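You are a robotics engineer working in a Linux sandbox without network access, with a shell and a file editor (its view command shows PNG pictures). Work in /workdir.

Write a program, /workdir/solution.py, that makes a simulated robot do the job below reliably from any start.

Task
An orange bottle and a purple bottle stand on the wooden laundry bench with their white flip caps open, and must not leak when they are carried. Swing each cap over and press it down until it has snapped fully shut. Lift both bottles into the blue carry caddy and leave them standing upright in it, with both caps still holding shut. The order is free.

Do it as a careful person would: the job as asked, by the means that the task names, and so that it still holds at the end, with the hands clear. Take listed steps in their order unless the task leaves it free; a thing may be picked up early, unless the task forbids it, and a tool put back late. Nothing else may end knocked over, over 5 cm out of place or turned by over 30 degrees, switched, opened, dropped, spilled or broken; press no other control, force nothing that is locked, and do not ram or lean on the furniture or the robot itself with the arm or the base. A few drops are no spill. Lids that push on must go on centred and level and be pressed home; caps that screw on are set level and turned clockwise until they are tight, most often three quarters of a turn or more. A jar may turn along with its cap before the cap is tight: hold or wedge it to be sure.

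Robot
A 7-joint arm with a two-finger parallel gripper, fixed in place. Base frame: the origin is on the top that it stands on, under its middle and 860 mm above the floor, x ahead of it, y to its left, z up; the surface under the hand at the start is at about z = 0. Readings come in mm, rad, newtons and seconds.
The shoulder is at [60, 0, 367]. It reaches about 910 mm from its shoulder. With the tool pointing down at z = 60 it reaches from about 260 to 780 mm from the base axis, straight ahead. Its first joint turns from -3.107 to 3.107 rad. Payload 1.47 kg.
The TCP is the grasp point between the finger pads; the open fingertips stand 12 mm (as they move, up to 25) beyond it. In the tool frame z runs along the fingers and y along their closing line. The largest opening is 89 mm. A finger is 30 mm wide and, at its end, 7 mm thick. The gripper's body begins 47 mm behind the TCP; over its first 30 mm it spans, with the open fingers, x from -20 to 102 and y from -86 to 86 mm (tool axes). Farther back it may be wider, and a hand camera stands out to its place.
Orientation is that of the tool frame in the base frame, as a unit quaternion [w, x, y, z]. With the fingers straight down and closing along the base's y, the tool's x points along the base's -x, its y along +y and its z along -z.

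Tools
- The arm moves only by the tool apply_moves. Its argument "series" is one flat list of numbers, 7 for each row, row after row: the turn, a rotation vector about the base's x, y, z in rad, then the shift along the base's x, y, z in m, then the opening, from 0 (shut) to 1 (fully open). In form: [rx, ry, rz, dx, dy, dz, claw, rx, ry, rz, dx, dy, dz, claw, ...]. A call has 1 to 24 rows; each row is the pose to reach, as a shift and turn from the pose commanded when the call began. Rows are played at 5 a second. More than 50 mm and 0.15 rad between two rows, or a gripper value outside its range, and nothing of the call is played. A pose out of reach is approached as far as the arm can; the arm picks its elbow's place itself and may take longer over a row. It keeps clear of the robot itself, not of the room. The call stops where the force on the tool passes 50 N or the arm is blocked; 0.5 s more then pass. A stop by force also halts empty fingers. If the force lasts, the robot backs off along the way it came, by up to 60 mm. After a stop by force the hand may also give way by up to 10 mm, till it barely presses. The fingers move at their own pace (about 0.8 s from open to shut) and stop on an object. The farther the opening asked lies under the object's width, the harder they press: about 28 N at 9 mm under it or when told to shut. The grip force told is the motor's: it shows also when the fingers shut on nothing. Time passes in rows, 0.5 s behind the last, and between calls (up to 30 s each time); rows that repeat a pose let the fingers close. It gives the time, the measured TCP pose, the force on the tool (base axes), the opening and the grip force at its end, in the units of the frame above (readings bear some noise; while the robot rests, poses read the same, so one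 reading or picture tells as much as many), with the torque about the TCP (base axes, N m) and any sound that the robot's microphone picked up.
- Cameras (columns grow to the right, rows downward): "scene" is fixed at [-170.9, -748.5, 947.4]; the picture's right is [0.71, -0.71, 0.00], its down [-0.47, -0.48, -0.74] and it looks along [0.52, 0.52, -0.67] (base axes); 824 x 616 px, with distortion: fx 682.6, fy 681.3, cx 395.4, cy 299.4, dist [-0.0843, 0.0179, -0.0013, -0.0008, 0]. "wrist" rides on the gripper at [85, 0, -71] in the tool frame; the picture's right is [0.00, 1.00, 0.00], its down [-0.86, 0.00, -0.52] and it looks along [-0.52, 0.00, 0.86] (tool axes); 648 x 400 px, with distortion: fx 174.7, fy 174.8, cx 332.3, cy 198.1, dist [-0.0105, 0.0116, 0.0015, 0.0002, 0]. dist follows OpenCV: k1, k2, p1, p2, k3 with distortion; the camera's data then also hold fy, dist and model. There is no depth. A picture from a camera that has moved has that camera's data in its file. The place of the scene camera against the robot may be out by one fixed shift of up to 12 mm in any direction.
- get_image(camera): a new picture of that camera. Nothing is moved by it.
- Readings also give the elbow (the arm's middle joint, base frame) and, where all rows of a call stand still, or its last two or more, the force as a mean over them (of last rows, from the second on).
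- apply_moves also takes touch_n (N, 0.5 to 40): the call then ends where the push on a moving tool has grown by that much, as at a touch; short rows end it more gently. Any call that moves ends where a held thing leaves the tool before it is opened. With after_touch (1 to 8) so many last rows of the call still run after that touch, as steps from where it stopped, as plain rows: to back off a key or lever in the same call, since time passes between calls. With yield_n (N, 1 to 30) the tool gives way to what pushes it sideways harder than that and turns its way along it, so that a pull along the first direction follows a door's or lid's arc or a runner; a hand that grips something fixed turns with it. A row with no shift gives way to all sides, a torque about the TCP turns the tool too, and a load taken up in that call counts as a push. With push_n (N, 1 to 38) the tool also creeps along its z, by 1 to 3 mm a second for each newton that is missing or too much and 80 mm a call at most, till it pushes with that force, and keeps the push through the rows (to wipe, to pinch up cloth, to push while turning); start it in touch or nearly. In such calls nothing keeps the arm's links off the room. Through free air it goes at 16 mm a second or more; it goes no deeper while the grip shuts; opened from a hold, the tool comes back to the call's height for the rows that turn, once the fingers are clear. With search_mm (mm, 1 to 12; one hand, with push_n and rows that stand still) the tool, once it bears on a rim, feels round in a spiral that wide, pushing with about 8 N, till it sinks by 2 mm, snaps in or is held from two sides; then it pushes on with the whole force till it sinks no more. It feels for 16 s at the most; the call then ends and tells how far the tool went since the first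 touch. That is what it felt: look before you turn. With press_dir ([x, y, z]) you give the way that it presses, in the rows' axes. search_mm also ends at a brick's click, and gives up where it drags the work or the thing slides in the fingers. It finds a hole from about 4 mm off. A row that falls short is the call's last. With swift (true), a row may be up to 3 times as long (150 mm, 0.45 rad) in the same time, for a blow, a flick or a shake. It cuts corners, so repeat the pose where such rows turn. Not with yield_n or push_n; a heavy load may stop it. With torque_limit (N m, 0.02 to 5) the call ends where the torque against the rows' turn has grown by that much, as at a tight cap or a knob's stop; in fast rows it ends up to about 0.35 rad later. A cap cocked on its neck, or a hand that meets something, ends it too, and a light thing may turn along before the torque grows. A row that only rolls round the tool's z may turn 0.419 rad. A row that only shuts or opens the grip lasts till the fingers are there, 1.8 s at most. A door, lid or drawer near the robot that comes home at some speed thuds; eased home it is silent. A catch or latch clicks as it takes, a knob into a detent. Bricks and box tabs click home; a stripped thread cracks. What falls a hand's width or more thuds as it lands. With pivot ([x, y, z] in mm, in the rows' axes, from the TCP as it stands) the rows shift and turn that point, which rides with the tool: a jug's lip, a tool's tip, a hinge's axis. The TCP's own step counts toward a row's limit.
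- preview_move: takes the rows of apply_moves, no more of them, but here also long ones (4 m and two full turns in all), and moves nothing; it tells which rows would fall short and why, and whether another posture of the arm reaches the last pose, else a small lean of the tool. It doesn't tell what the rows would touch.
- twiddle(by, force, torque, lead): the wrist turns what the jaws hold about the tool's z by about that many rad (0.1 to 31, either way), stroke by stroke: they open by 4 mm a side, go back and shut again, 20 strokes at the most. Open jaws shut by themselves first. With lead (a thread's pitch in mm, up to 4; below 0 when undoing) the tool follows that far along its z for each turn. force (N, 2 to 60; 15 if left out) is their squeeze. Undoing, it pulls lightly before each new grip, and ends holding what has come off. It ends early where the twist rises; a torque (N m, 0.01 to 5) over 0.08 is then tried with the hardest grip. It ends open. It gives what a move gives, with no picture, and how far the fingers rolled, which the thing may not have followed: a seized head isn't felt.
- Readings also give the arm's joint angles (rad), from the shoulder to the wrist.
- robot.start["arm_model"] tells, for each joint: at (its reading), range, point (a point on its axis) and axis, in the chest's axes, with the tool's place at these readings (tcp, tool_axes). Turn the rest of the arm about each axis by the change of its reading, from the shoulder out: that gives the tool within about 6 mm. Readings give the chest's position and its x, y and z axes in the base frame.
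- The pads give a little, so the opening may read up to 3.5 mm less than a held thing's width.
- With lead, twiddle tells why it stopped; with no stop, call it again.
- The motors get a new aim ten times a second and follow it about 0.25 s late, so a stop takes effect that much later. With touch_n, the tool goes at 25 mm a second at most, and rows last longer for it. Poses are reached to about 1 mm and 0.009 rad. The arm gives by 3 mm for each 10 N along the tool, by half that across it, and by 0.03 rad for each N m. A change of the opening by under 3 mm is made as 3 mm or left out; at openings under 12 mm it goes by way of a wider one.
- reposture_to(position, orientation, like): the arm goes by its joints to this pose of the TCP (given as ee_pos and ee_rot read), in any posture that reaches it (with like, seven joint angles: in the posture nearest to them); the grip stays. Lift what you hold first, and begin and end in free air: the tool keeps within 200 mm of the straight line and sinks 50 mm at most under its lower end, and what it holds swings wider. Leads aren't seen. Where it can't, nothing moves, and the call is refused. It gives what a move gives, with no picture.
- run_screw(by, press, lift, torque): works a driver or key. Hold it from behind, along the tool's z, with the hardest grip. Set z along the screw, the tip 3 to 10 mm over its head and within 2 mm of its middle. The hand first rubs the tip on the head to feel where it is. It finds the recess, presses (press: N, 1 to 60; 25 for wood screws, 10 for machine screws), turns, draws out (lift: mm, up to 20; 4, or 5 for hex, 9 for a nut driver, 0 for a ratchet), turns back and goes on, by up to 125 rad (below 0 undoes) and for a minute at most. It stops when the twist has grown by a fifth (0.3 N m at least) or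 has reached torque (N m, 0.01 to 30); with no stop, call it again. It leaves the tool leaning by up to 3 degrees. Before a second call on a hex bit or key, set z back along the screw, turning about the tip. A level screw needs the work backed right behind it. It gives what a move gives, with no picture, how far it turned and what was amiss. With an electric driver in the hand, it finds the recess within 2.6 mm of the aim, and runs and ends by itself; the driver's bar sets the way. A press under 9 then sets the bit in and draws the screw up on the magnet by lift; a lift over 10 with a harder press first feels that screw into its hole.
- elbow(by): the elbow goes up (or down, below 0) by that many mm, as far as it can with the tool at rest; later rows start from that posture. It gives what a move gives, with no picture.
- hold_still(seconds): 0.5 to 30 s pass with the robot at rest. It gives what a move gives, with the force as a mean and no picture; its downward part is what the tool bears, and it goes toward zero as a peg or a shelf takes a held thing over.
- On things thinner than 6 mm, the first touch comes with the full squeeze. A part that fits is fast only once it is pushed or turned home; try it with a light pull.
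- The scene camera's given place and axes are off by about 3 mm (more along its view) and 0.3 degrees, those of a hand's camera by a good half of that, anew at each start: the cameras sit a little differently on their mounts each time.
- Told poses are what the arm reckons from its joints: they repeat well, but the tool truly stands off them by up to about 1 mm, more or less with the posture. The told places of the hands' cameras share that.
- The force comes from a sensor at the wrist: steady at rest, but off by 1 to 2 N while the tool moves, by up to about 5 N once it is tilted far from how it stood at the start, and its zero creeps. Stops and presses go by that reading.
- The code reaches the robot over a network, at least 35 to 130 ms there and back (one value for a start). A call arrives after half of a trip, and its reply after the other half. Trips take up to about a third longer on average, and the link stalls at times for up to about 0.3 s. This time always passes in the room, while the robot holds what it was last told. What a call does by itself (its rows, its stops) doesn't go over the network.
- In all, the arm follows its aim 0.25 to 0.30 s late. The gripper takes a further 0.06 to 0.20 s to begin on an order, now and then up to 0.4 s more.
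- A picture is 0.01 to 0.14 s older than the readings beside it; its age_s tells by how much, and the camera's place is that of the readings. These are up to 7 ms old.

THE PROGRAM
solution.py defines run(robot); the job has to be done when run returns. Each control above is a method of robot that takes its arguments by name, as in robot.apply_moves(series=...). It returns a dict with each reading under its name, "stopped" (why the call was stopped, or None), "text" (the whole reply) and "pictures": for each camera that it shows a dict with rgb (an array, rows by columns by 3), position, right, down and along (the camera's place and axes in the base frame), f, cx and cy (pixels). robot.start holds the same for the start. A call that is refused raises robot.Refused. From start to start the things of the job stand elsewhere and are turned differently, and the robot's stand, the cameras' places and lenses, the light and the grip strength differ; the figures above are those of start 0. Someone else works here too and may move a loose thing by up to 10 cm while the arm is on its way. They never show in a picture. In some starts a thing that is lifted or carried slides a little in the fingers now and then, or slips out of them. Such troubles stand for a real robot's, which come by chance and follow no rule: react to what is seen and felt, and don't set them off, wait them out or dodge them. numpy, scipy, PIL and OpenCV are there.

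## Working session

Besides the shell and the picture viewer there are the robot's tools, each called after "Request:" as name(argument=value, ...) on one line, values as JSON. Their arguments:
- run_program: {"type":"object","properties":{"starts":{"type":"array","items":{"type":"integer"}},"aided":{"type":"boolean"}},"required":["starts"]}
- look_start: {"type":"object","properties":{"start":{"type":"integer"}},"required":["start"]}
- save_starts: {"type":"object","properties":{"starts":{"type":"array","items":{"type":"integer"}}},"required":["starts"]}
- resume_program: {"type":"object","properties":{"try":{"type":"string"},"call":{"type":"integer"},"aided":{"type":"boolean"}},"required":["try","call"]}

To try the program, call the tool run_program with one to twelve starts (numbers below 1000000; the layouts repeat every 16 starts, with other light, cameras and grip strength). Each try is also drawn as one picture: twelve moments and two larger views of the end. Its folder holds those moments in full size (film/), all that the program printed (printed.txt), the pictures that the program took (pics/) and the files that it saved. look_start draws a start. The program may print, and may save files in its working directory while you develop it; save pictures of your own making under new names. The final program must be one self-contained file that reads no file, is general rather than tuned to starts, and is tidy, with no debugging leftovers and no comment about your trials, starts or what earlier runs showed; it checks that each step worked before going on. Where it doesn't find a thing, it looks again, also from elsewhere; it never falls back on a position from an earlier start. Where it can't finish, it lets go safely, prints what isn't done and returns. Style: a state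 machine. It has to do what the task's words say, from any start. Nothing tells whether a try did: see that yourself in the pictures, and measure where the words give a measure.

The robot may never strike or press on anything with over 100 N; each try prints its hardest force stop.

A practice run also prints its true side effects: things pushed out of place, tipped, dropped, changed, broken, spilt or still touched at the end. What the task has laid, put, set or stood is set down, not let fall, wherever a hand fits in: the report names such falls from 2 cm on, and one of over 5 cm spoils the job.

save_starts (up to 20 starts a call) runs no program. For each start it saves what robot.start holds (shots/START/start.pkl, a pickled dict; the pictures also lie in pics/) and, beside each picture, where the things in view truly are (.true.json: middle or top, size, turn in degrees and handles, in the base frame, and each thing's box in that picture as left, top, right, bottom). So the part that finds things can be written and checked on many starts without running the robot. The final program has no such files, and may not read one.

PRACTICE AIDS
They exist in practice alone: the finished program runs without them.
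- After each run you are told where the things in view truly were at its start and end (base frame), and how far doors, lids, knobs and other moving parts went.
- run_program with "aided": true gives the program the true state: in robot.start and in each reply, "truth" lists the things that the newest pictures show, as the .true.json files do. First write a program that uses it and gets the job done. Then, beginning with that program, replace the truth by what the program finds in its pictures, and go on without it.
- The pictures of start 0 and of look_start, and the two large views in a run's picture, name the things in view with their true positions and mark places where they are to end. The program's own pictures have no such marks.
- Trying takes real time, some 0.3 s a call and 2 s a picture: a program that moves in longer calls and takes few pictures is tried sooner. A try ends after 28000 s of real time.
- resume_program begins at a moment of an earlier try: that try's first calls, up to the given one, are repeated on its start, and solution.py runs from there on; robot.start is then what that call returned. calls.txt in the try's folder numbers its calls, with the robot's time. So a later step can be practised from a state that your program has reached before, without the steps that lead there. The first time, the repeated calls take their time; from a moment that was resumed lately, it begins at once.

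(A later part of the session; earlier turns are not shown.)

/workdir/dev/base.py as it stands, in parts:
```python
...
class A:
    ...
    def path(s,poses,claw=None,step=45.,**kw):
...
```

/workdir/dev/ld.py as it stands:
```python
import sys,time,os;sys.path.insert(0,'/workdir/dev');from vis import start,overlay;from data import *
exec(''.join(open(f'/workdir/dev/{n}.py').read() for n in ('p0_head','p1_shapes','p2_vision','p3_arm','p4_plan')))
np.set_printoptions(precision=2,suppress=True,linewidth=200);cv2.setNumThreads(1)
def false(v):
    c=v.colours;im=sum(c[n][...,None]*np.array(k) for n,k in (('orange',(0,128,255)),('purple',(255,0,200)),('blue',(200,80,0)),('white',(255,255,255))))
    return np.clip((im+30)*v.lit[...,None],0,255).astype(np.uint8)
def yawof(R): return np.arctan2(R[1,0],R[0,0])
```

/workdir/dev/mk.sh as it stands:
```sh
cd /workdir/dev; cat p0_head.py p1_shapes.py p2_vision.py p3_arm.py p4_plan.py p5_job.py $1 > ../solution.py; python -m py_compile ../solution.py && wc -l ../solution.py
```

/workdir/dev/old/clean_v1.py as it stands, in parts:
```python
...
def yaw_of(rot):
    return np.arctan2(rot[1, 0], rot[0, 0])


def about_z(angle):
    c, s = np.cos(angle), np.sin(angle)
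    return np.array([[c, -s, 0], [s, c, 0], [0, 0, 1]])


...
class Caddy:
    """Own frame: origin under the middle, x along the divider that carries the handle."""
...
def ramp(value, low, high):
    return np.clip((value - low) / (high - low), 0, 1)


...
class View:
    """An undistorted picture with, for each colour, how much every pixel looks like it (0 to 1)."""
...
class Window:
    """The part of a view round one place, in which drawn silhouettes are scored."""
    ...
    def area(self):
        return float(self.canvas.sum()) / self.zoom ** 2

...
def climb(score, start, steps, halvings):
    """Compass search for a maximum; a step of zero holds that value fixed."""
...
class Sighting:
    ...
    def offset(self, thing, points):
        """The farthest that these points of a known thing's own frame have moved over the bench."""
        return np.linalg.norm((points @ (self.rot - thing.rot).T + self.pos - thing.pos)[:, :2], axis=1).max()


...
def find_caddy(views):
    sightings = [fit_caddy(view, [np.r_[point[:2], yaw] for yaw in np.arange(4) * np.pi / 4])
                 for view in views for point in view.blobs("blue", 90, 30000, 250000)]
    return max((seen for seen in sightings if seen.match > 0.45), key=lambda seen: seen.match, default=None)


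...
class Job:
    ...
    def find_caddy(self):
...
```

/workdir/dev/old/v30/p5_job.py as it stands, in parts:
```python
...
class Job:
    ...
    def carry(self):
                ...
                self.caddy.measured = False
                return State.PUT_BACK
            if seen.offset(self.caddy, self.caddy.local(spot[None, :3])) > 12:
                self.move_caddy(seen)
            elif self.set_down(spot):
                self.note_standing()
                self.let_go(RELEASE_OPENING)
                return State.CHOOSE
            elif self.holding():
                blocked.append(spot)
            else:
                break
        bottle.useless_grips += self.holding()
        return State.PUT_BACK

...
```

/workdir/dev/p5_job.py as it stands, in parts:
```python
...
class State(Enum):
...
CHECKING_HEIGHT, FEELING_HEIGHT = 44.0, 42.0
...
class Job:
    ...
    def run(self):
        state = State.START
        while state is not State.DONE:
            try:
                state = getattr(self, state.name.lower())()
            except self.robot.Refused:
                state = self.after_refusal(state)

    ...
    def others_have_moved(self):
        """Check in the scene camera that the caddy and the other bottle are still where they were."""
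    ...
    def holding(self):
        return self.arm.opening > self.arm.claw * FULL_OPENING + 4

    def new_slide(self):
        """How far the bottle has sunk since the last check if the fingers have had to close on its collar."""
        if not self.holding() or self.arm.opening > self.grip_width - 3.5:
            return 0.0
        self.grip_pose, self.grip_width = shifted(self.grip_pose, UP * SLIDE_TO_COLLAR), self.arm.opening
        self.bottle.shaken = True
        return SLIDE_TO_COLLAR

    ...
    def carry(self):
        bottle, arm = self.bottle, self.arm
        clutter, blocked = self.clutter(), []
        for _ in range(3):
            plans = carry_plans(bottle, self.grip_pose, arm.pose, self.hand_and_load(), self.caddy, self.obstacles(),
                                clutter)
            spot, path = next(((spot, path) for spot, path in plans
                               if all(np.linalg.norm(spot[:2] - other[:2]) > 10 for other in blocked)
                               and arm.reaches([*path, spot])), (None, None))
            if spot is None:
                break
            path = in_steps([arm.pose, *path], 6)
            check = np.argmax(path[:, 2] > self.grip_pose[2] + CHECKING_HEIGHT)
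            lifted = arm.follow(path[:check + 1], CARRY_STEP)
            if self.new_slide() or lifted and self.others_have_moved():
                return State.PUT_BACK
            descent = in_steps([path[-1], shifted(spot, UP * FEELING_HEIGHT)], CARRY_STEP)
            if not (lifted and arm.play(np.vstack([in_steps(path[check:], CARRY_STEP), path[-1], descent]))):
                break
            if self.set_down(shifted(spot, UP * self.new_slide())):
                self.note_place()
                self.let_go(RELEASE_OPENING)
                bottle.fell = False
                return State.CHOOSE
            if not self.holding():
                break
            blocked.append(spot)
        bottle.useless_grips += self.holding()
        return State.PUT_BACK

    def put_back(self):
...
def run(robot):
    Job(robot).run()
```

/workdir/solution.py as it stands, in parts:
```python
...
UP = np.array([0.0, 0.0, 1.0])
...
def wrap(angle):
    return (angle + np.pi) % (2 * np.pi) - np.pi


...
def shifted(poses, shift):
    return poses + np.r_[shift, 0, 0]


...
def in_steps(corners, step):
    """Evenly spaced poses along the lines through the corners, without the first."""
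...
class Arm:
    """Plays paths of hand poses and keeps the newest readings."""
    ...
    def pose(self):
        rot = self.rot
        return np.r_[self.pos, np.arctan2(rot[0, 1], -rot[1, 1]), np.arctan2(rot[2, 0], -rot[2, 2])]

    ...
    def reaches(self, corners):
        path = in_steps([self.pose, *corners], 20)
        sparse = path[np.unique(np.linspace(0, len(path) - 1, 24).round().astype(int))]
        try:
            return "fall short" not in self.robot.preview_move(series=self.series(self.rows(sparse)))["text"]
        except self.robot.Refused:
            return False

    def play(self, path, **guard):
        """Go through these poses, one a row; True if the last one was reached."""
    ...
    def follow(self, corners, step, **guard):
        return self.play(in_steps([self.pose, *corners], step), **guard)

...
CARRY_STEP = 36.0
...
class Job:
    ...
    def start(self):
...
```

```bash
cd /workdir; cp dev/old/clean_v1.py solution.py; wc -l solution.py; grep -n "def fit_caddy" -B2 -A62 dev/p2_vision.py; grep -n "class View" -A75 dev/p2_vision.py; ls runs/036_start111/pics | grep png | tr '\n' ' '
```

```text
1546 solution.py
246-
247-
248:def fit_caddy(view, seeds):
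249-    """The best sighting of the caddy that is reached from seeds [x, y, yaw]."""
250-    colours = view.colours
251-    in_front = np.maximum(colours["orange"], colours["purple"])
252-    if not view.on_hand:
253-        in_front = np.maximum(in_front, colours["white"])       # the arm
254-    evidence = (colours["blue"] - 1 + np.maximum(colours["blue"], in_front)) * view.lit
255-    window = Window(view, np.r_[seeds[0][:2], 100], np.array([320, 320, 110]), 380, [evidence])
256-
257-    def score(values):
258-        rot, pos = about_z(values[2]), np.r_[values[:2], 0]
259-        return window.score([(points @ rot.T + pos, ON_BODY) for points in (Caddy.TUB, Caddy.DIVIDER)])
260-
261-    _, values = max((climb(score, seed, [24, 24, 0.16], 1) for seed in seeds), key=lambda fit: fit[0])
262-    _, values = climb(score, values, [6, 6, 0.04], 3)
263-    return Sighting(np.r_[values[:2], 0], about_z(values[2]), score(values) / (window.area() + 1))
264-
265-
266-def find_caddy(views):
267-    sightings = [fit_caddy(view, [np.r_[point[:2], yaw] for yaw in np.arange(4) * np.pi / 4])
268-                 for view in views for point in view.blobs("blue", 90, 30000, 250000)]
269-    return max((seen for seen in sightings if seen.match > 0.45), key=lambda seen: seen.match, default=None)
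270-
271-
272-def find_bottle(bottle, view, caddy):
273-    """The places where the view may show the bottle, standing, leaning or lying, the likeliest first."""
274-    fits = []
275-    if bottle.pos is not None and bottle.upright and caddy.contains(bottle.middle):     # in shade only its cap shows
276-        fits.append(BottleFit(bottle, [view]).standing(bottle.middle, Caddy.FLOOR))
277-    for point in view.blobs(bottle.colour, 65, 200, 16000):
278-        fit = BottleFit(bottle, [view], point)
279-        floor = Caddy.FLOOR * caddy.contains(point)
280-        fits += [fit.standing(point, floor), fit.tipped(point, floor, rad([28, 50])),
281-                 fit.tipped(view.at_height(view.project(point), HALF_DEPTH), floor, [np.pi / 2])]
282-    sightings = []
283-    for seen in sorted(fits, key=lambda seen: -seen.weight):
284-        if all(np.linalg.norm(seen.middle(bottle) - other.middle(bottle)) > 110 for other in sightings):
285-            sightings.append(seen)
286-    return sorted(sightings, key=lambda seen: -seen.match)
287-
288-
18:class View:
19-    """An undistorted picture with, for each colour, how much every pixel looks like it (0 to 1)."""
20-
21-    def __init__(self, picture, on_hand):
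22-        self.on_hand = on_hand
23-        self.origin = np.asarray(picture["position"], float)
24-        self.axes = np.array([picture["right"], picture["down"], picture["along"]], float)
25-        self.focal = np.array([picture["f"], picture.get("fy", picture["f"])])
26-        self.centre = np.array([picture["cx"], picture["cy"]])
27-        matrix = np.r_[np.c_[np.diag(self.focal), self.centre], [[0, 0, 1]]]
28-        rgb = cv2.undistort(np.ascontiguousarray(picture["rgb"]), matrix,
29-                            np.asarray(picture.get("dist", np.zeros(5)), float))
30-        rgb = cv2.GaussianBlur(rgb.astype(np.float32), (0, 0), 0.7)
31-        if on_hand:
32-            rgb[int(self.centre[1] + 0.72 * self.focal[1]):] = 0     # the gripper's white housing
33-        r, g, b = np.moveaxis(rgb, 2, 0)
34-        bright, spread = rgb.max(2), np.ptp(rgb, axis=2)
35-        red, blue = np.log((r + 8) / (g + 8)), np.log((b + 8) / (g + 8))
36-        warm = np.log((r + 40) ** 2 / ((g + 40) * (b + 40)))
37-        wood = warm[(warm > 0.45) & (warm < 1.4) & (blue < -0.25) & (bright > 90)]
38-        warm -= max(np.median(wood) - 0.7, 0) * 0.7 if wood.size > 2000 else 0
39-        slope = np.hypot(*(cv2.Sobel(np.log(rgb + 30), cv2.CV_32F, *d) / 8 for d in ((1, 0), (0, 1)))).max(2)
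40-        self.edges = slope / (slope + 0.08)
41-        self.lit = ramp(bright, 14, 30)
42-        bench = ramp(warm, 1.7, 1.4) * ramp(-blue, 0.16, 0.25) * ramp(red, 0.03, 0.09) * ramp(bright, 35, 60)
43-        self.bench = cv2.erode(cv2.blur(bench, (3, 3)), np.ones((9, 9), np.uint8))
44-        depth = spread / (bright + 1)
45-        usual_depth, usual_bright = (np.median(np.r_[layer[bench > 0.5], 0]) + 0.01 for layer in (depth, bright))
46-        beige = ramp(depth / usual_depth, 0.85, 0.7) * ramp(bright / usual_bright, 1.0, 0.85) * ramp(-blue, 0, 0.08)
47-        white = ramp(spread, 65, 40) * ramp(depth, 0.38, 0.26)
48-        self.colours = {
49-            "orange": ramp(warm, 1.1, 1.4) * ramp(-blue, 0.15, 0.4),
50-            "purple": ramp(red, 0.18, 0.36) * ramp(blue, 0.2, 0.4),
51-            "blue": ramp(red, 0.2, 0.05) * ramp(blue, 0.2, 0.4),
52-            "white": np.maximum(white, beige) * ramp(bright, 60, 110),      # in shade it takes on the bench's tint
53-        }
54-
55-    def project(self, points):
56-        local = (points - self.origin) @ self.axes.T
57-        return local[..., :2] / np.maximum(local[..., 2:], 8) * self.focal + self.centre
58-
59-    def at_height(self, pixel, z):
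60-        ray = np.r_[(pixel - self.centre) / self.focal, 1] @ self.axes
61-        return self.origin + ray * (z - self.origin[2]) / min(ray[2], -1e-3)
62-
63-    def scale(self, point):
64-        """Pixels to the millimetre at a point."""
65-        return self.focal[0] / max((point - self.origin) @ self.axes[2], 40)
66-
67-    def bare(self, points):
68-        """How surely the bench shows through each point, so that nothing can be there."""
69-        last = np.array(self.lit.shape[::-1]) - 1
70-        pixels = self.project(points)
71-        columns, rows = np.moveaxis(np.clip(pixels, 0, last).astype(int), -1, 0)
72-        return self.bench[rows, columns] * ((pixels >= 0) & (pixels <= last)).all(-1)
73-
74-    def blobs(self, colour, z, least_area, most_area):
75-        """Where at height z the patches of a colour lie whose area (square mm) is in range."""
76-        mask = closed((self.colours[colour] * self.lit > 0.5).astype(np.uint8), 5)
77-        _, _, stats, centroids = cv2.connectedComponentsWithStats(mask)
78-        found = []
79-        for index in 1 + np.argsort(-stats[1:, cv2.CC_STAT_AREA])[:12]:
80-            point = self.at_height(centroids[index], z)
81-            area = stats[index, cv2.CC_STAT_AREA] / self.scale(point) ** 2
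82-            if least_area < area < most_area and point[0] > -150 and np.hypot(*point[:2]) < 1250:
83-                found.append(point)
84-        return found[:5]
85-
86-
87-class Window:
88-    """The part of a view round one place, in which drawn silhouettes are scored."""
89-
90-    def __init__(self, view, middle, radius, size, layers):
91-        self.view = view
92-        reach = np.array(list(itertools.product((-1, 1), repeat=3))) * radius
93-        corners = np.clip(view.project(middle + reach), 0, view.lit.shape[::-1])
000_scene.png 000_wrist.png 001_scene.png 007_wrist.png 008_scene.png 009_scene.png 010_scene.png 013_wrist.png 018_wrist.png 030_wrist.png 033_wrist.png 038_wrist.png 049_wrist.png 052_wrist.png 057_scene.png 060_wrist.png 061_scene.png 066_scene.png 069_wrist.png 070_scene.png 075_scene.png 076_wrist.png 083_scene.png 092_wrist.png 095_wrist.png 100_scene.png 101_wrist.png 107_scene.png 114_wrist.png 115_scene.png 119_wrist.png 124_scene.png 125_wrist.png 131_scene.png 138_wrist.png 139_scene.png 143_wrist.png 147_scene.png 150_wrist.png 151_scene.png 155_scene.png 156_wrist.png 162_scene.png 169_wrist.png 173_wrist.png 
```

View /tmp/036_start111_scenes.png

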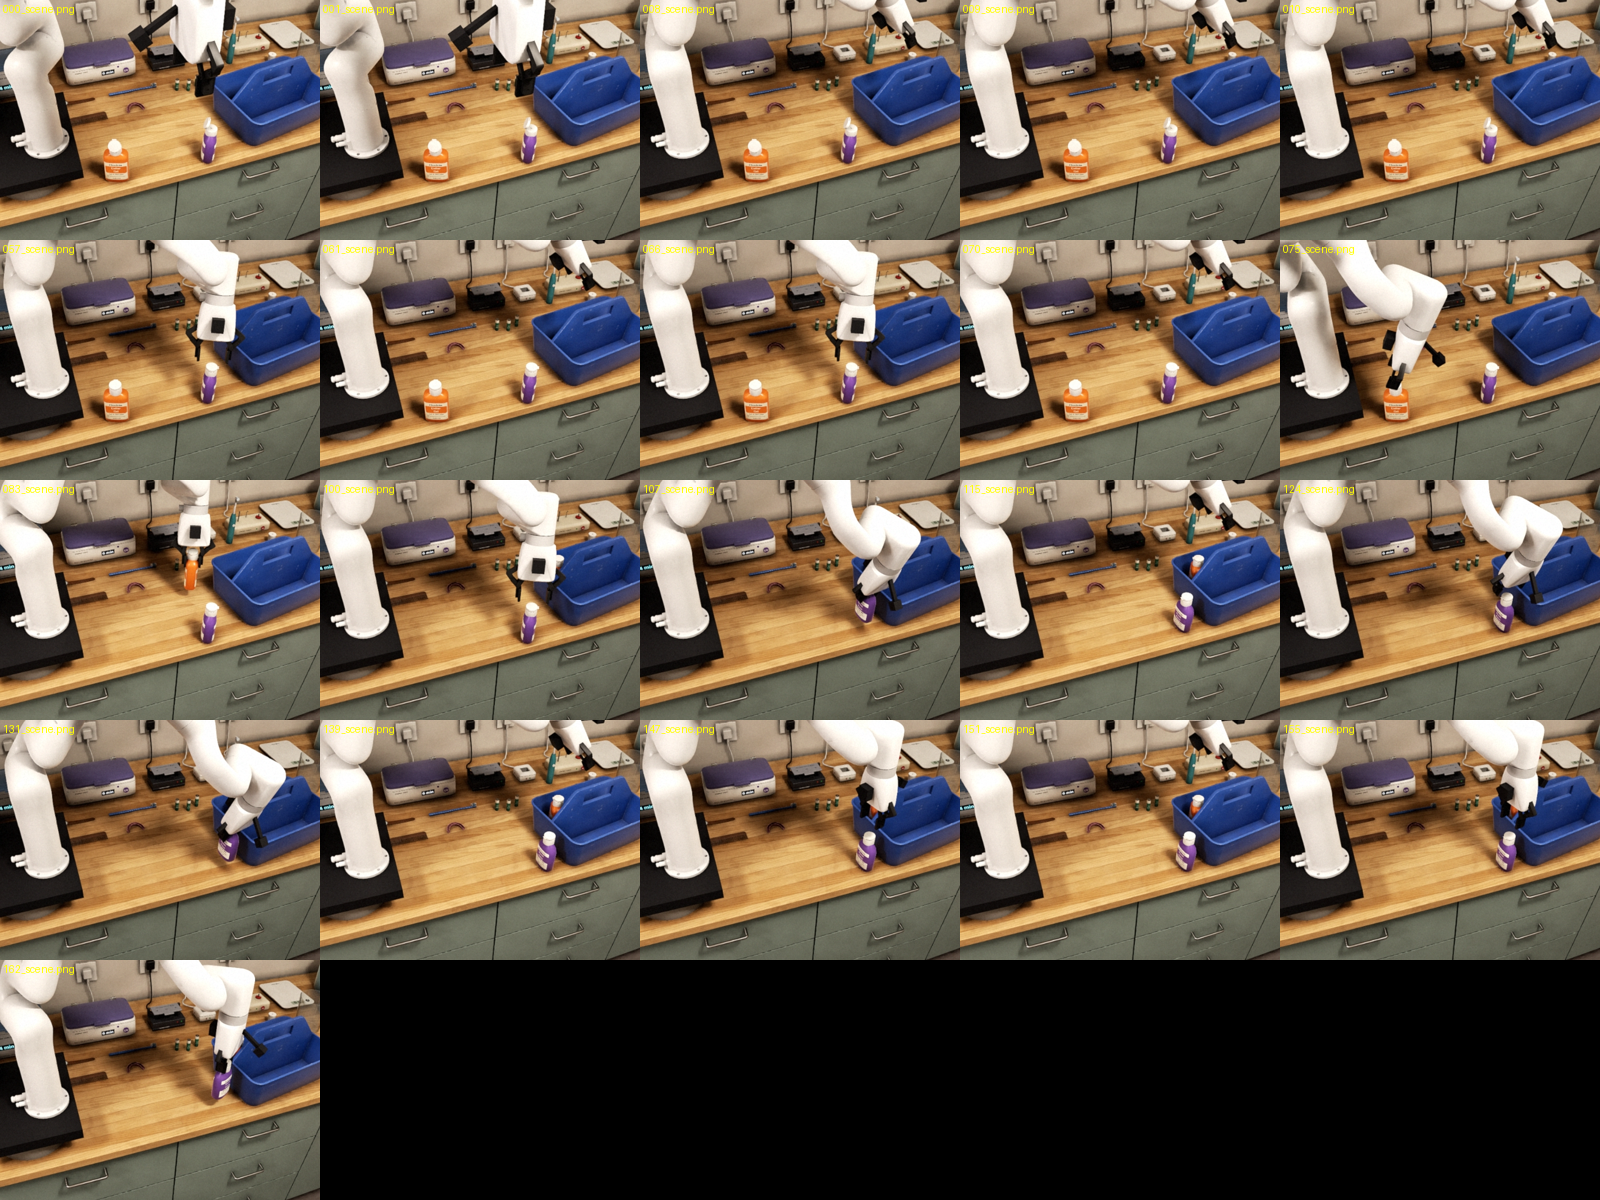

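```bash
cd /workdir; sed -n 1,17p dev/p2_vision.py; sed -n 93,150p dev/p2_vision.py; grep -n "class Caddy" -A40 dev/p1_shapes.py; cat runs/036_start111/pics/057_scene.json; ls -la runs/03[345]*/log.pkl | wc -l
```

```text
# ---------------------------------------------------------------- seeing

ON_EDGE, ON_BODY, ON_CAP, ON_LABEL = (tuple(row) for row in np.eye(4))
EDGE_WEIGHT = 5.0
ON_FACE, ON_SIDE = np.pi / 2, 0.0       # rolls of a bottle that has tipped over


def ramp(value, low, high):
    return np.clip((value - low) / (high - low), 0, 1)


def closed(image, width):
    """The image with its dark gaps of less than this many pixels filled."""
    width = int(width) // 2 * 2 + 1
    return cv2.morphologyEx(image, cv2.MORPH_CLOSE, np.ones((width, width), np.uint8))


        corners = np.clip(view.project(middle + reach), 0, view.lit.shape[::-1])
        self.corner, extent = corners.min(0), np.ptp(corners, axis=0) + 2
        self.zoom = size / np.sqrt(extent.prod())
        warp = np.c_[np.eye(2), -self.corner] * self.zoom
        layers = np.dstack([(view.edges - 0.3) * np.float32(EDGE_WEIGHT * self.zoom), *layers])
        self.evidence = cv2.warpAffine(layers, warp, tuple((extent * self.zoom).astype(int) + 1))
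        self.canvas = np.zeros_like(self.evidence)

    def score(self, parts):
        """Evidence, in pixels of the view, under convex parts that are painted far to near."""
        self.canvas[:] = 0
        for points, paint in parts:
            pixels = np.clip((self.view.project(points) - self.corner) * self.zoom, -2e4, 2e4)
            hull = cv2.convexHull((pixels * 16).astype(np.int32))
            cv2.fillConvexPoly(self.canvas, hull, paint, shift=4)
            if paint is not ON_LABEL:
                cv2.polylines(self.canvas, [hull], True, ON_EDGE, shift=4)
        return float(np.vdot(self.canvas, self.evidence)) / self.zoom ** 2

    def area(self):
        return float(self.canvas.sum()) / self.zoom ** 2

    def overflow(self):
        """Share of the band round the last silhouette that has the thing's colour too."""
        inside = (self.canvas.sum(2) > 0).astype(np.uint8)
        width = int(np.sqrt(inside.sum()) / 4) * 2 + 3
        band = cv2.dilate(inside, np.ones((width, width), np.uint8)) > inside
        return float((self.evidence[band, 1] > 0.3).mean()) if band.any() else 1.0


def climb(score, start, steps, halvings):
    """Compass search for a maximum; a step of zero holds that value fixed."""
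    best, values, steps = score(start), np.array(start, float), np.array(steps, float)
    for _ in range(halvings + 1):
        for _ in range(12):
            before = best
            for index, sign in itertools.product(np.flatnonzero(steps), (1, -1)):
                trial = values.copy()
                trial[index] += sign * steps[index]
                value = score(trial)
                if value > best:
                    best, values = value, trial
            if best == before:
                break
        steps /= 2
    return best, values


@dataclass
class Sighting:
    pos: np.ndarray
    rot: np.ndarray
    match: float        # evidence for each pixel of the silhouette
    total: float = 0.0
    flap: float = 0.0

    def middle(self, bottle):
        return self.pos + self.rot[:, 2] * bottle.height / 2
109:class Caddy:
110-    """Own frame: origin under the middle, x along the divider that carries the handle."""
111-    RIM, FLOOR, HANDLE = 121.0, 4.0, 210.0
112-    TUB = np.vstack([rounded_rectangle(178, 128, 28, RIM - 2), rounded_rectangle(162, 112, 22, 0)])
113-    DIVIDER = np.array([[x * side, y, z] for x, z in ((174, RIM), (104, HANDLE - 4), (90, HANDLE))
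114-                        for side in (-1, 1) for y in (-5, 5)])
115-
116-    def __init__(self):
117-        self.pos = self.rot = None
118-        self.measured = False
119-        self.in_scene = None        # how the scene camera saw it when it was measured
120-
121-    @property
122-    def place(self):
123-        return np.r_[self.pos[:2], yaw_of(self.rot)]
124-
125-    def local(self, points):
126-        return (points - self.pos) @ self.rot
127-
128-    def contains(self, points, margin=0):
129-        return (abs(self.local(points)[..., :2]) < np.array([170, 120]) + margin).all(-1)
130-
131-    def distance(self, points):
132-        x, y, z = np.moveaxis(self.local(points), -1, 0)
133-        outside = rectangle_distance(x, y, 180, 130, 28)
134-        inset = 21 - 13 * np.clip(z / self.RIM, 0, 1)
135-        wall = corner_distance(np.maximum(outside, -outside - inset), z - self.RIM)
136-        above = np.maximum(z - self.HANDLE, 0.68 * (z - self.HANDLE) + 0.73 * (abs(x) - 100))
137-        divider = corner_distance(np.maximum(abs(y) - 6, abs(x) - 178), above)
138-        return np.minimum(wall, divider)
139-
140-
141-class Stand:
142-    """The robot's own mounting plate and column."""
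143-
144-    @staticmethod
145-    def distance(points):
146-        x, y, z = np.moveaxis(points, -1, 0)
147-        plate = corner_distance(rectangle_distance(x, y - 33, 138, 172, 2), z - 100)
148-        return np.minimum(plate, np.hypot(x - 60, y) - 65)
149-
{"position": [104.6, -784.1, 879.2], "right": [0.9493, -0.3144, 0.0], "down": [-0.2007, -0.6058, -0.7699], "along": [0.2421, 0.7309, -0.6381], "f": 752.9, "cx": 395.4, "cy": 299.4, "fy": 751.5, "dist": [-0.0843, 0.0179, -0.0013, -0.0008, 0], "model": "radial", "age_s": 0.053}19
```

```bash
cd /workdir; cat > dev/ev_t.py <<'EOF'
import sys,glob,json,os,pickle
import numpy as np,cv2
from PIL import Image
from multiprocessing import Pool
sys.path.insert(0,'/workdir/dev/old')
import clean_v1 as S
def load(f):
    d=json.load(open(f[:-4]+'.json'));d['rgb']=np.array(Image.open(f).convert('RGB'));return d
def fit(view,seeds,mode):
    c=view.colours
    inf=np.maximum(np.maximum(c['orange'],c['purple']),c['white'])
    if mode==0: ev=(c['blue']-1+np.maximum(c['blue'],inf))*view.lit
    elif mode==1: ev=(c['blue']-1+np.maximum(c['blue'],np.maximum(inf,view.dark)))*view.lit
    elif mode==2: ev=c['blue']*view.lit-cv2.dilate(view.bench,np.ones((9,9),np.uint8))
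    w=S.Window(view,np.r_[seeds[0][:2],100],np.array([320,320,110]),380,[ev])
    def score(v):
        rot,pos=S.about_z(v[2]),np.r_[v[:2],0]
        return w.score([(p@rot.T+pos,S.ON_BODY) for p in (S.Caddy.TUB,S.Caddy.DIVIDER)])
    s0=score(seeds[0])
    _,v=max((S.climb(score,s,[24,24,.16],1) for s in seeds),key=lambda f:f[0])
    _,v=S.climb(score,v,[6,6,.04],3)
    s=score(v);a=w.area()+1
    return S.Sighting(np.r_[v[:2],0],S.about_z(v[2]),s/a),(s-s0)/a
def one(run):
    fs=sorted(glob.glob(run+'/pics/*_scene.png'))
    fs=[f for f in fs if int(os.path.basename(f)[:3])>=7]
    views=[]
    for f in fs:
        p=load(f);v=S.View(p,False);v.dark=S.ramp(cv2.GaussianBlur(p['rgb'],(0,0),.7).max(2).astype(np.float32),75,50);views.append(v)
    ref=S.find_caddy(views[:1])
    if ref is None: return run+' none'
    place=np.r_[ref.pos[:2],S.yaw_of(ref.rot)];out=[]
    for mode in (0,1,2):
        r,_=fit(views[0],[place],mode);pl=np.r_[r.pos[:2],S.yaw_of(r.rot)]
        res=[fit(v,[pl],mode) for v in views[1:]]
        out.append(f'  m{mode} '+' '.join('%.0f'%s.offset(r,S.Caddy.TUB)+('(%.2f)'%g if s.offset(r,S.Caddy.TUB)>9 else '') for s,g in res))
    return run+'\n'+'\n'.join(out)
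if __name__=='__main__':
    with Pool(8) as p:
        for o in p.imap(one,sorted(glob.glob('runs/036_*'))+sorted(glob.glob('runs/035_*'))): print(o)
EOF
timeout 550 python3 dev/ev_t.py
```

```text
runs/036_start100
  m0 1 1 1 1 1 1
  m1 1 1 1 1 1 1
  m2 0 0 0 0 0 0
runs/036_start101
  m0 0 0 0 0 0 0 0 0
  m1 0 0 0 0 0 0 0 0
  m2 0 0 0 0 0 0 0 0
runs/036_start102
  m0 1 1 0 0 1 1
  m1 2 2 2 2 2 2
  m2 3 3 3 3 3 3
runs/036_start103
  m0 0 0 0 0 0 0 5 0 5 0 5 0 5 0
  m1 1 1 1 1 1 3 1 1 1 1 1 5 1 1
  m2 2 2 2 3 1 2 2 2 2 2 2 5 2 5
runs/036_start104
  m0 0 0 1 1 2 1
  m1 0 1 1 1 2 1
  m2 1 1 1 1 1 1
runs/036_start105
  m0 0 4 1 1 4 0 5 4 6
  m1 3 3 6 3 5 4 4 6 6
  m2 3 3 3 5 6 5 6 6 2
runs/036_start106
  m0 1 0 2 1 0 3
  m1 0 0 2 1 2 4
  m2 0 0 0 0 0 0
runs/036_start107
  m0 1 1 4 1 1 1
  m1 1 1 1 1 1 1
  m2 0 0 0 0 0 2
runs/036_start108
  m0 1 1 1 1 1 1 1 1 1 1 1 1 1
  m1 1 1 1 1 1 1 1 1 1 1 1 1 1
  m2 1 1 1 1 1 1 1 1 1 1 1 1 1
runs/036_start109
  m0 1 1 1 1 1 1 1 1
  m1 0 0 0 0 0 0 0 0
  m2 0 0 1 2 2 2 3 0
runs/036_start110
  m0 0 0 0 0 0 0 0 0
  m1 0 0 0 0 0 0 0 0
  m2 0 0 0 0 0 0 0 0
runs/036_start111
  m0 1 1 2 2 2 1 2 1 2 17(0.00) 1 3 6 3 1 3 2 1
  m1 0 0 2 0 1 0 0 0 3 8 1 6 2 2 5 1 8 6
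  m2 2 2 2 0 2 2 2 2 2 2 2 2 2 2 2 2 2 2
runs/035_start1000
  m0 1 1 3 3 3 3
  m1 3 3 3 3 3 3
  m2 1 1 3 3 3 3
runs/035_start1001
  m0 4 2 3 4 2 3
  m1 3 3 3 2 3 3
  m2 1 1 1 1 1 1
runs/035_start1002
  m0 1 0 3 3 3 1 28(0.12) 29(0.12) 29(0.11) 27(0.09) 29(0.12) 29(0.12)
  m1 0 0 0 1 0 0 27(0.09) 27(0.09) 27(0.08) 30(0.07) 27(0.09) 27(0.09)
  m2 1 1 2 1 1 1 28(0.10) 28(0.10) 26(0.09) 26(0.07) 28(0.10) 28(0.10)
runs/035_start1003
  m0 0 0 0 0 0 0
  m1 0 0 0 0 0 0
  m2 0 0 0 0 0 0
runs/035_start1004
  m0 1 2 2 1 2 1 5 5 26(0.07) 25(0.07) 26(0.07) 24(0.06)
  m1 2 3 3 3 3 6 2 1 22(0.07) 22(0.07) 22(0.07) 22(0.06)
  m2 2 2 4 3 4 6 1 1 22(0.07) 22(0.08) 22(0.07) 20(0.07)
runs/035_start1005
  m0 1 1 1 1 1 1 2
  m1 3 3 3 3 5 5 4
  m2 3 3 3 3 1 3 2
runs/035_start1006
  m0 3 3 1 3 3 1
  m1 3 3 1 3 3 1
  m2 1 1 1 1 1 1
runs/035_start1007
  m0 0 0 3 0 0 0
  m1 2 2 2 2 0 1
  m2 1 1 4 1 1 1
runs/035_start1008
  m0 1 1 1 2 1 1
  m1 2 0 2 3 0 0
  m2 1 1 1 1 1 1
runs/035_start1012
  m0 0 0 0 0 0 0
  m1 0 0 0 0 0 0
  m2 0 0 0 0 0 0
runs/035_start1013
  m0 2 2 1 1 1 1
  m1 2 2 1 1 1 1
  m2 2 2 2 1 2 1
runs/035_start1015
  m0 0 0 0 0 0 0
  m1 0 0 0 0 0 2
  m2 0 0 0 0 0 2
```

```bash
cd /workdir; cat > dev/ev_t2.py <<'EOF'
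from ev_t import *
def one(run):
    rng=np.random.default_rng(int(run.split('start')[1]))
    fs=sorted(glob.glob(run+'/pics/*_scene.png'))
    fs=[f for f in fs if int(os.path.basename(f)[:3])>=7]
    if run.endswith(('1002','1004')): fs=fs[:7]
    views=[]
    for f in fs:
        p=load(f);v=S.View(p,False);v.dark=S.ramp(cv2.GaussianBlur(p['rgb'],(0,0),.7).max(2).astype(np.float32),75,50);views.append(v)
    ref=S.find_caddy(views[:1])
    place=np.r_[ref.pos[:2],S.yaw_of(ref.rot)];rec=[]
    for k in range(3):
        seed=place+rng.normal(0,1,3)*[8,8,0.02]
        a=rng.uniform(0,6.28,len(views));d=rng.uniform(25,100,len(views))
        for mode in (0,2):
            r,_=fit(views[0],[seed],mode);pl=np.r_[r.pos[:2],S.yaw_of(r.rot)]
            for i,v in enumerate(views[1:]):
                for name,sd in (('wrist',seed),('scene',pl)):
                    s,g=fit(v,[sd],mode)
                    rec.append((run,mode,name,0,s.offset(r,S.Caddy.TUB),g,s.match))
                if k==0:
                    sh=np.r_[d[i]*np.cos(a[i]),d[i]*np.sin(a[i]),0]
                    r2=S.Sighting(r.pos+sh,r.rot,1)
                    s,g=fit(v,[pl+sh],mode)
                    rec.append((run,mode,'scene',d[i],s.offset(r2,S.Caddy.TUB),g,s.match))
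    return rec
if __name__=='__main__':
    with Pool(8) as p: R=sum(p.map(one,sorted(glob.glob('runs/036_*'))+sorted(glob.glob('runs/035_*'))),[])
    for mode in (0,2):
        for name in ('wrist','scene'):
            x=[r for r in R if r[1]==mode and r[2]==name and r[3]==0]
            o=np.array([r[4] for r in x])
            print(mode,name,len(o),'false',(o>=15).sum(),'over 10',(o>=10).sum(),'max %.0f'%o.max(),'least match %.2f'%min(r[6] for r in x),sorted({r[0][-4:] for r in x if r[4]>=10}))
        x=[r for r in R if r[1]==mode and r[3]>0]
        print(mode,'moved',len(x),'missed',sum(r[4]<15 or r[6]<.3 for r in x))
EOF
cd /workdir && PYTHONPATH=dev timeout 560 python3 dev/ev_t2.py
```

```text
Traceback (most recent call last):
  File "/workdir/dev/ev_t2.py", line 1, in <module>
    from ev_t import *
  File "/workdir/dev/ev_t.py", line 2, in <module>
    import numpy as np,cv2
ModuleNotFoundError: No module named 'cv2'
```

```bash
cd /workdir && timeout 560 python3 dev/ev_t2.py
```

```text
0 wrist 543 false 18 over 10 24 max 39 least match 0.31 ['1001', 't106', 't111']
0 scene 543 false 4 over 10 8 max 17 least match 0.31 ['t111']
0 moved 181 missed 0
2 wrist 543 false 0 over 10 0 max 7 least match 0.37 []
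2 scene 543 false 0 over 10 0 max 8 least match 0.37 []
2 moved 181 missed 0
```

```bash
cd /workdir && python3 - <<'EOF'
p='dev/p2_vision.py';s=open(p).read()
old='''    in_front = np.maximum(colours["orange"], colours["purple"])
    if not view.on_hand:
        in_front = np.maximum(in_front, colours["white"])       # the arm
    evidence = (colours["blue"] - 1 + np.maximum(colours["blue"], in_front)) * view.lit
'''
new='''    if view.on_hand:
        against = (1 - np.max([colours[name] for name in ("blue", "orange", "purple")], axis=0)) * view.lit
    else:       # the arm may hide any part of it, so only bare bench speaks against a place
        against = cv2.dilate(view.bench, np.ones((9, 9), np.uint8))
    evidence = colours["blue"] * view.lit - against
'''
assert old in s;open(p,'w').write(s.replace(old,new))
EOF
cat > dev/probe3.py <<'EOF'


def run(robot):
    arm = Arm(robot)
    print(arm.pose, robot.start["joint angles"])
    for x, y in ((712, 29), (740, 40), (770, 40)):
        up = np.r_[arm.pos[:2], 254, arm.pose[3:]]
        print(x, y, arm.reaches([up, np.r_[x, y, 254, arm.pose[3:]]]))
EOF
sh dev/mk.sh; cp solution.py /tmp/new_sol.py; sh dev/mk.sh probe3.py; ls shots | wc -l; ls shots/0
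```

```text
1547 ../solution.py
1555 ../solution.py
16
pics
start.pkl
```

Request:
resume_program(try="036_start109", call=50)

```text
start 109: the program ran to its end; ended at 73 s after 3 calls; force stops 0; side effects: collar gel is still touched; picture: runs/043_start109/film.png
truly, at the start (base frame, mm): collar gel flip cap middle [420.0, -59.0, 149.0], turned to 70.0 degrees (shut 0.0, open 150.0); brush rinse flip cap middle [326.0, 9.0, 139.0], turned to 70.0 degrees (shut 0.0, open 150.0); collar gel bottle middle [422.0, -44.0, 66.0], turned 172.0 degrees; carry caddy middle [901.0, -47.0, 105.0], turned -175.0 degrees; brush rinse bottle middle [317.0, 21.0, 61.0], turned -143.0 degrees
truly, at the end (base frame, mm): collar gel flip cap middle [638.0, 34.0, 185.0], turned to -0.0 degrees (shut 0.0, open 150.0); brush rinse flip cap middle [319.0, 22.0, 126.0], turned to -0.0 degrees (shut 0.0, open 150.0); collar gel bottle middle [638.0, 33.0, 115.0], turned 139.0 degrees; carry caddy middle [901.0, -47.0, 105.0], turned -175.0 degrees; brush rinse bottle middle [319.0, 22.0, 61.0], turned -143.0 degrees; rechargeable battery middle [590.0, 215.0, 25.0], turned 0.0 degrees; rechargeable battery middle [630.0, 230.0, 25.0], turned 0.0 degrees; rechargeable battery middle [550.0, 230.0, 25.0], turned 0.0 degrees; mouth guard middle [370.0, 180.0, 5.0], turned 0.0 degrees; electric toothbrush button middle [825.0, 321.0, 90.0], slid to -0.0 (shut 0.0, open 3.0); electric toothbrush head middle [825.0, 326.0, 205.0], turned to -0.0 degrees (shut 0.0, open 360.0); electric toothbrush middle [825.0, 335.0, 105.0], turned 0.0 degrees; laundry bench middle top drawer middle [720.0, 49.0, -201.0], slid to 0.0 (shut 0.0, open 390.0); toothbrush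 middle [392.0, 270.0, 9.0], turned -90.0 degrees; bobbin middle [930.0, 200.0, 6.0], turned 0.0 degrees; battery charger contact lid middle [570.0, 405.0, 70.0], turned to -0.0 degrees (shut 0.0, open 160.0)
truly, parts that move: collar gel flip cap turns from 0 (shut) to 150 (open) degrees: 70 at the start, 0 to 70 on the way, -0 at the end; brush rinse flip cap turns from 0 (shut) to 150 (open) degrees: 70 at the start, 0 to 70 on the way, -0 at the end; electric toothbrush head turns from 0 (shut) to 360 (open) degrees: -0 at the start, -0 to -0 on the way, -0 at the end; electric toothbrush button slides from 0 (shut) to 3 (open) mm: -0 at the start, -0 to -0 on the way, -0 at the end; ultraviolet steriliser start button slides from 0 (shut) to 3 (open) mm: -0 at the start, -0 to -0 on the way, -0 at the end; ultraviolet steriliser lid turns from 0 (shut) to 100 (open) degrees: -0 at the start, -0 to -0 on the way, -0 at the end; laundry bench left top drawer slides from 0 (shut) to 390 (open) mm: 0 at the start, 0 to 0 on the way, 0 at the end; laundry bench middle top drawer slides from 0 (shut) to 390 (open) mm: 0 at the start, 0 to 0 on the way, 0 at the end
[ 6.37100000e+02  3.50000000e+01  1.57200000e+02 -6.68970430e-01
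  5.24787432e-01] [-0.003, 0.833, 0.475, 1.546, 1.99, -0.853, -1.375]
712 29 True
740 40 False
770 40 False
```

Request:
resume_program(try="036_start110", call=50)

```text
start 110: the program ran to its end; ended at 71 s after 3 calls; force stops 0; side effects: collar gel is still touched; picture: runs/044_start110/film.png
truly, at the start (base frame, mm): collar gel flip cap middle [564.0, 81.0, 149.0], turned to 70.0 degrees (shut 0.0, open 150.0); brush rinse flip cap middle [472.0, -63.0, 139.0], turned to 70.0 degrees (shut 0.0, open 150.0); collar gel bottle middle [573.0, 69.0, 66.0], turned 36.0 degrees; carry caddy middle [860.0, 5.0, 105.0], turned 0.0 degrees; brush rinse bottle middle [464.0, -76.0, 61.0], turned -34.0 degrees
truly, at the end (base frame, mm): collar gel flip cap middle [613.0, 66.0, 183.0], turned to -0.0 degrees (shut 0.0, open 150.0); brush rinse flip cap middle [464.0, -76.0, 126.0], turned to -0.0 degrees (shut 0.0, open 150.0); collar gel bottle middle [614.0, 67.0, 113.0], turned -45.0 degrees; carry caddy middle [860.0, 5.0, 105.0], turned 0.0 degrees; brush rinse bottle middle [464.0, -76.0, 61.0], turned -34.0 degrees; rechargeable battery middle [590.0, 215.0, 25.0], turned 0.0 degrees; rechargeable battery middle [630.0, 230.0, 25.0], turned 0.0 degrees; mouth guard middle [370.0, 180.0, 5.0], turned 0.0 degrees; toothbrush middle [392.0, 270.0, 9.0], turned -90.0 degrees; electric toothbrush button middle [825.0, 321.0, 90.0], slid to -0.0 (shut 0.0, open 3.0); electric toothbrush head middle [825.0, 326.0, 205.0], turned to -0.0 degrees (shut 0.0, open 360.0); battery charger contact lid middle [570.0, 405.0, 70.0], turned to -0.0 degrees (shut 0.0, open 160.0); electric toothbrush middle [825.0, 335.0, 105.0],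 turned 0.0 degrees; battery charger middle [570.0, 402.0, 36.0], turned 0.0 degrees; laundry bench middle top drawer middle [720.0, 49.0, -201.0], slid to 0.0 (shut 0.0, open 390.0); bobbin middle [930.0, 200.0, 6.0], turned 0.0 degrees
truly, parts that move: collar gel flip cap turns from 0 (shut) to 150 (open) degrees: 70 at the start, -0 to 70 on the way, -0 at the end; brush rinse flip cap turns from 0 (shut) to 150 (open) degrees: 70 at the start, 0 to 70 on the way, -0 at the end; electric toothbrush head turns from 0 (shut) to 360 (open) degrees: -0 at the start, -0 to -0 on the way, -0 at the end; electric toothbrush button slides from 0 (shut) to 3 (open) mm: -0 at the start, -0 to -0 on the way, -0 at the end; ultraviolet steriliser start button slides from 0 (shut) to 3 (open) mm: -0 at the start, -0 to -0 on the way, -0 at the end; laundry bench middle top drawer slides from 0 (shut) to 390 (open) mm: 0 at the start, 0 to 0 on the way, 0 at the end; battery charger contact lid turns from 0 (shut) to 160 (open) degrees: -0 at the start, -0 to -0 on the way, -0 at the end
[ 6.13600000e+02  6.62000000e+01  1.54200000e+02 -7.66348975e-01
  5.21854204e-01] [-0.052, 0.902, 0.67, 1.573, 1.855, -1.031, -1.161]
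712 29 False
740 40 False
770 40 False
```

```bash
cd /workdir && cp dev/old/clean_v1.py solution.py; cat dev/ev_c.py | head -40
```

```text
exec(open('/workdir/dev/ld.py').read())
rng=np.random.default_rng(0);res={};bad=[]
for d,L in logs(sys.argv[1]):
    for i,l in enumerate(L):
        if l['cam']!='wrist' or l['tag'] not in sys.argv[2].split(','): continue
        tc=l['truth']['carry caddy'];p=np.r_[tc['centre'][:2],rad(tc['yaw'])];v=View(l['pic'],True)
        t=time.time();g=p+rng.normal(0,1,3)*[10,10,.04]
        s=fit_caddy([v],[g]);t=time.time()-t
        e=[np.linalg.norm(s.pos[:2]-p[:2]),abs(np.degrees(wrap(yawof(s.rot)-p[2]))),s.match,t]
        res.setdefault(l['tag'],[]).append(e)
        if e[0]>5 or e[1]>2: bad.append((d,i,l['tag'],np.array(e),(s.pos[:2]-p[:2])@rz(tc['yaw'])[:2,:2]))
for k,v in sorted(res.items()): v=np.array(v);print(k,len(v),'mean',v.mean(0),'max',v.max(0)[:2],'minmatch %.2f'%v[:,2].min())
for b in bad: print(*b)
```

```bash
cd /workdir && python3 - <<'EOF'
p='dev/p5_job.py';s=open(p).read()
old='''            lifted = arm.follow(path[:check + 1], CARRY_STEP)
            if self.new_slide() or lifted and self.others_have_moved():
                return State.PUT_BACK
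            descent = in_steps([path[-1], shifted(spot, UP * FEELING_HEIGHT)], CARRY_STEP)
            if not (lifted and arm.play(np.vstack([in_steps(path[check:], CARRY_STEP), path[-1], descent]))):
                break
'''
new='''            # The reach depends on the posture that the arm has taken on the way, so ask again while still low.
            on_course = arm.follow(path[:check + 1], CARRY_STEP) and arm.reaches([*path[check:], spot])
            if self.new_slide() or on_course and self.others_have_moved():
                return State.PUT_BACK
            descent = in_steps([path[-1], shifted(spot, UP * FEELING_HEIGHT)], CARRY_STEP)
            if not (on_course and arm.play(np.vstack([in_steps(path[check:], CARRY_STEP), path[-1], descent]))):
                break
'''
assert old in s;s=s.replace(old,new)
old='''        bottle.useless_grips += self.holding()
        return State.PUT_BACK
'''
new='''        if self.holding():
            bottle.useless_grips += 1
            self.fell_short = True
        return State.PUT_BACK
'''
assert old in s;s=s.replace(old,new)
open(p,'w').write(s)
EOF
sh dev/mk.sh; cp solution.py dev/old/clean_v2.py
cat > dev/ev_t3.py <<'EOF'
import sys,glob,pickle
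import numpy as np
from multiprocessing import Pool
sys.path.insert(0,'/workdir/dev/old')
import clean_v1 as A, clean_v2 as B
def one(f):
    L=pickle.load(open(f,'rb'));out=[]
    for l in [x for x in L if x['cam']=='scene'][:3]:
        T=l['truth'].get('carry caddy')
        if not T: continue
        r=[]
        for S in (A,B):
            s=S.find_caddy([S.View(l['pic'],False)])
            r+=[999,999,0] if s is None else [np.linalg.norm(s.pos[:2]-T['centre'][:2]),abs(np.degrees(S.wrap(2*(S.yaw_of(s.rot)-np.radians(T['yaw'])))/2)),s.match]
        out.append((f.split('/')[1],l['tag'],r))
    return out
if __name__=='__main__':
    with Pool(8) as p: R=sum(p.map(one,sorted(glob.glob('runs/0[23]*/log.pkl'))),[])
    a=np.array([r[2] for r in R]);np.set_printoptions(precision=2,suppress=True)
    print(len(a),'median',np.median(a,0),'p95',np.percentile(a,95,axis=0),'none',(a==999).sum(0))
    for r in R:
        if max(r[2][0],r[2][3])>40 or max(r[2][1],r[2][4])>10: print(r[0],r[1],np.array(r[2]))
EOF
timeout 560 python3 dev/ev_t3.py | tail -30
```

```text
1550 ../solution.py
192 median [11.18  0.29  0.89 10.38  0.26  0.93] p95 [25.61  1.12  0.96 23.82  0.84  0.97] none [0 0 0 0 0 0]
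```

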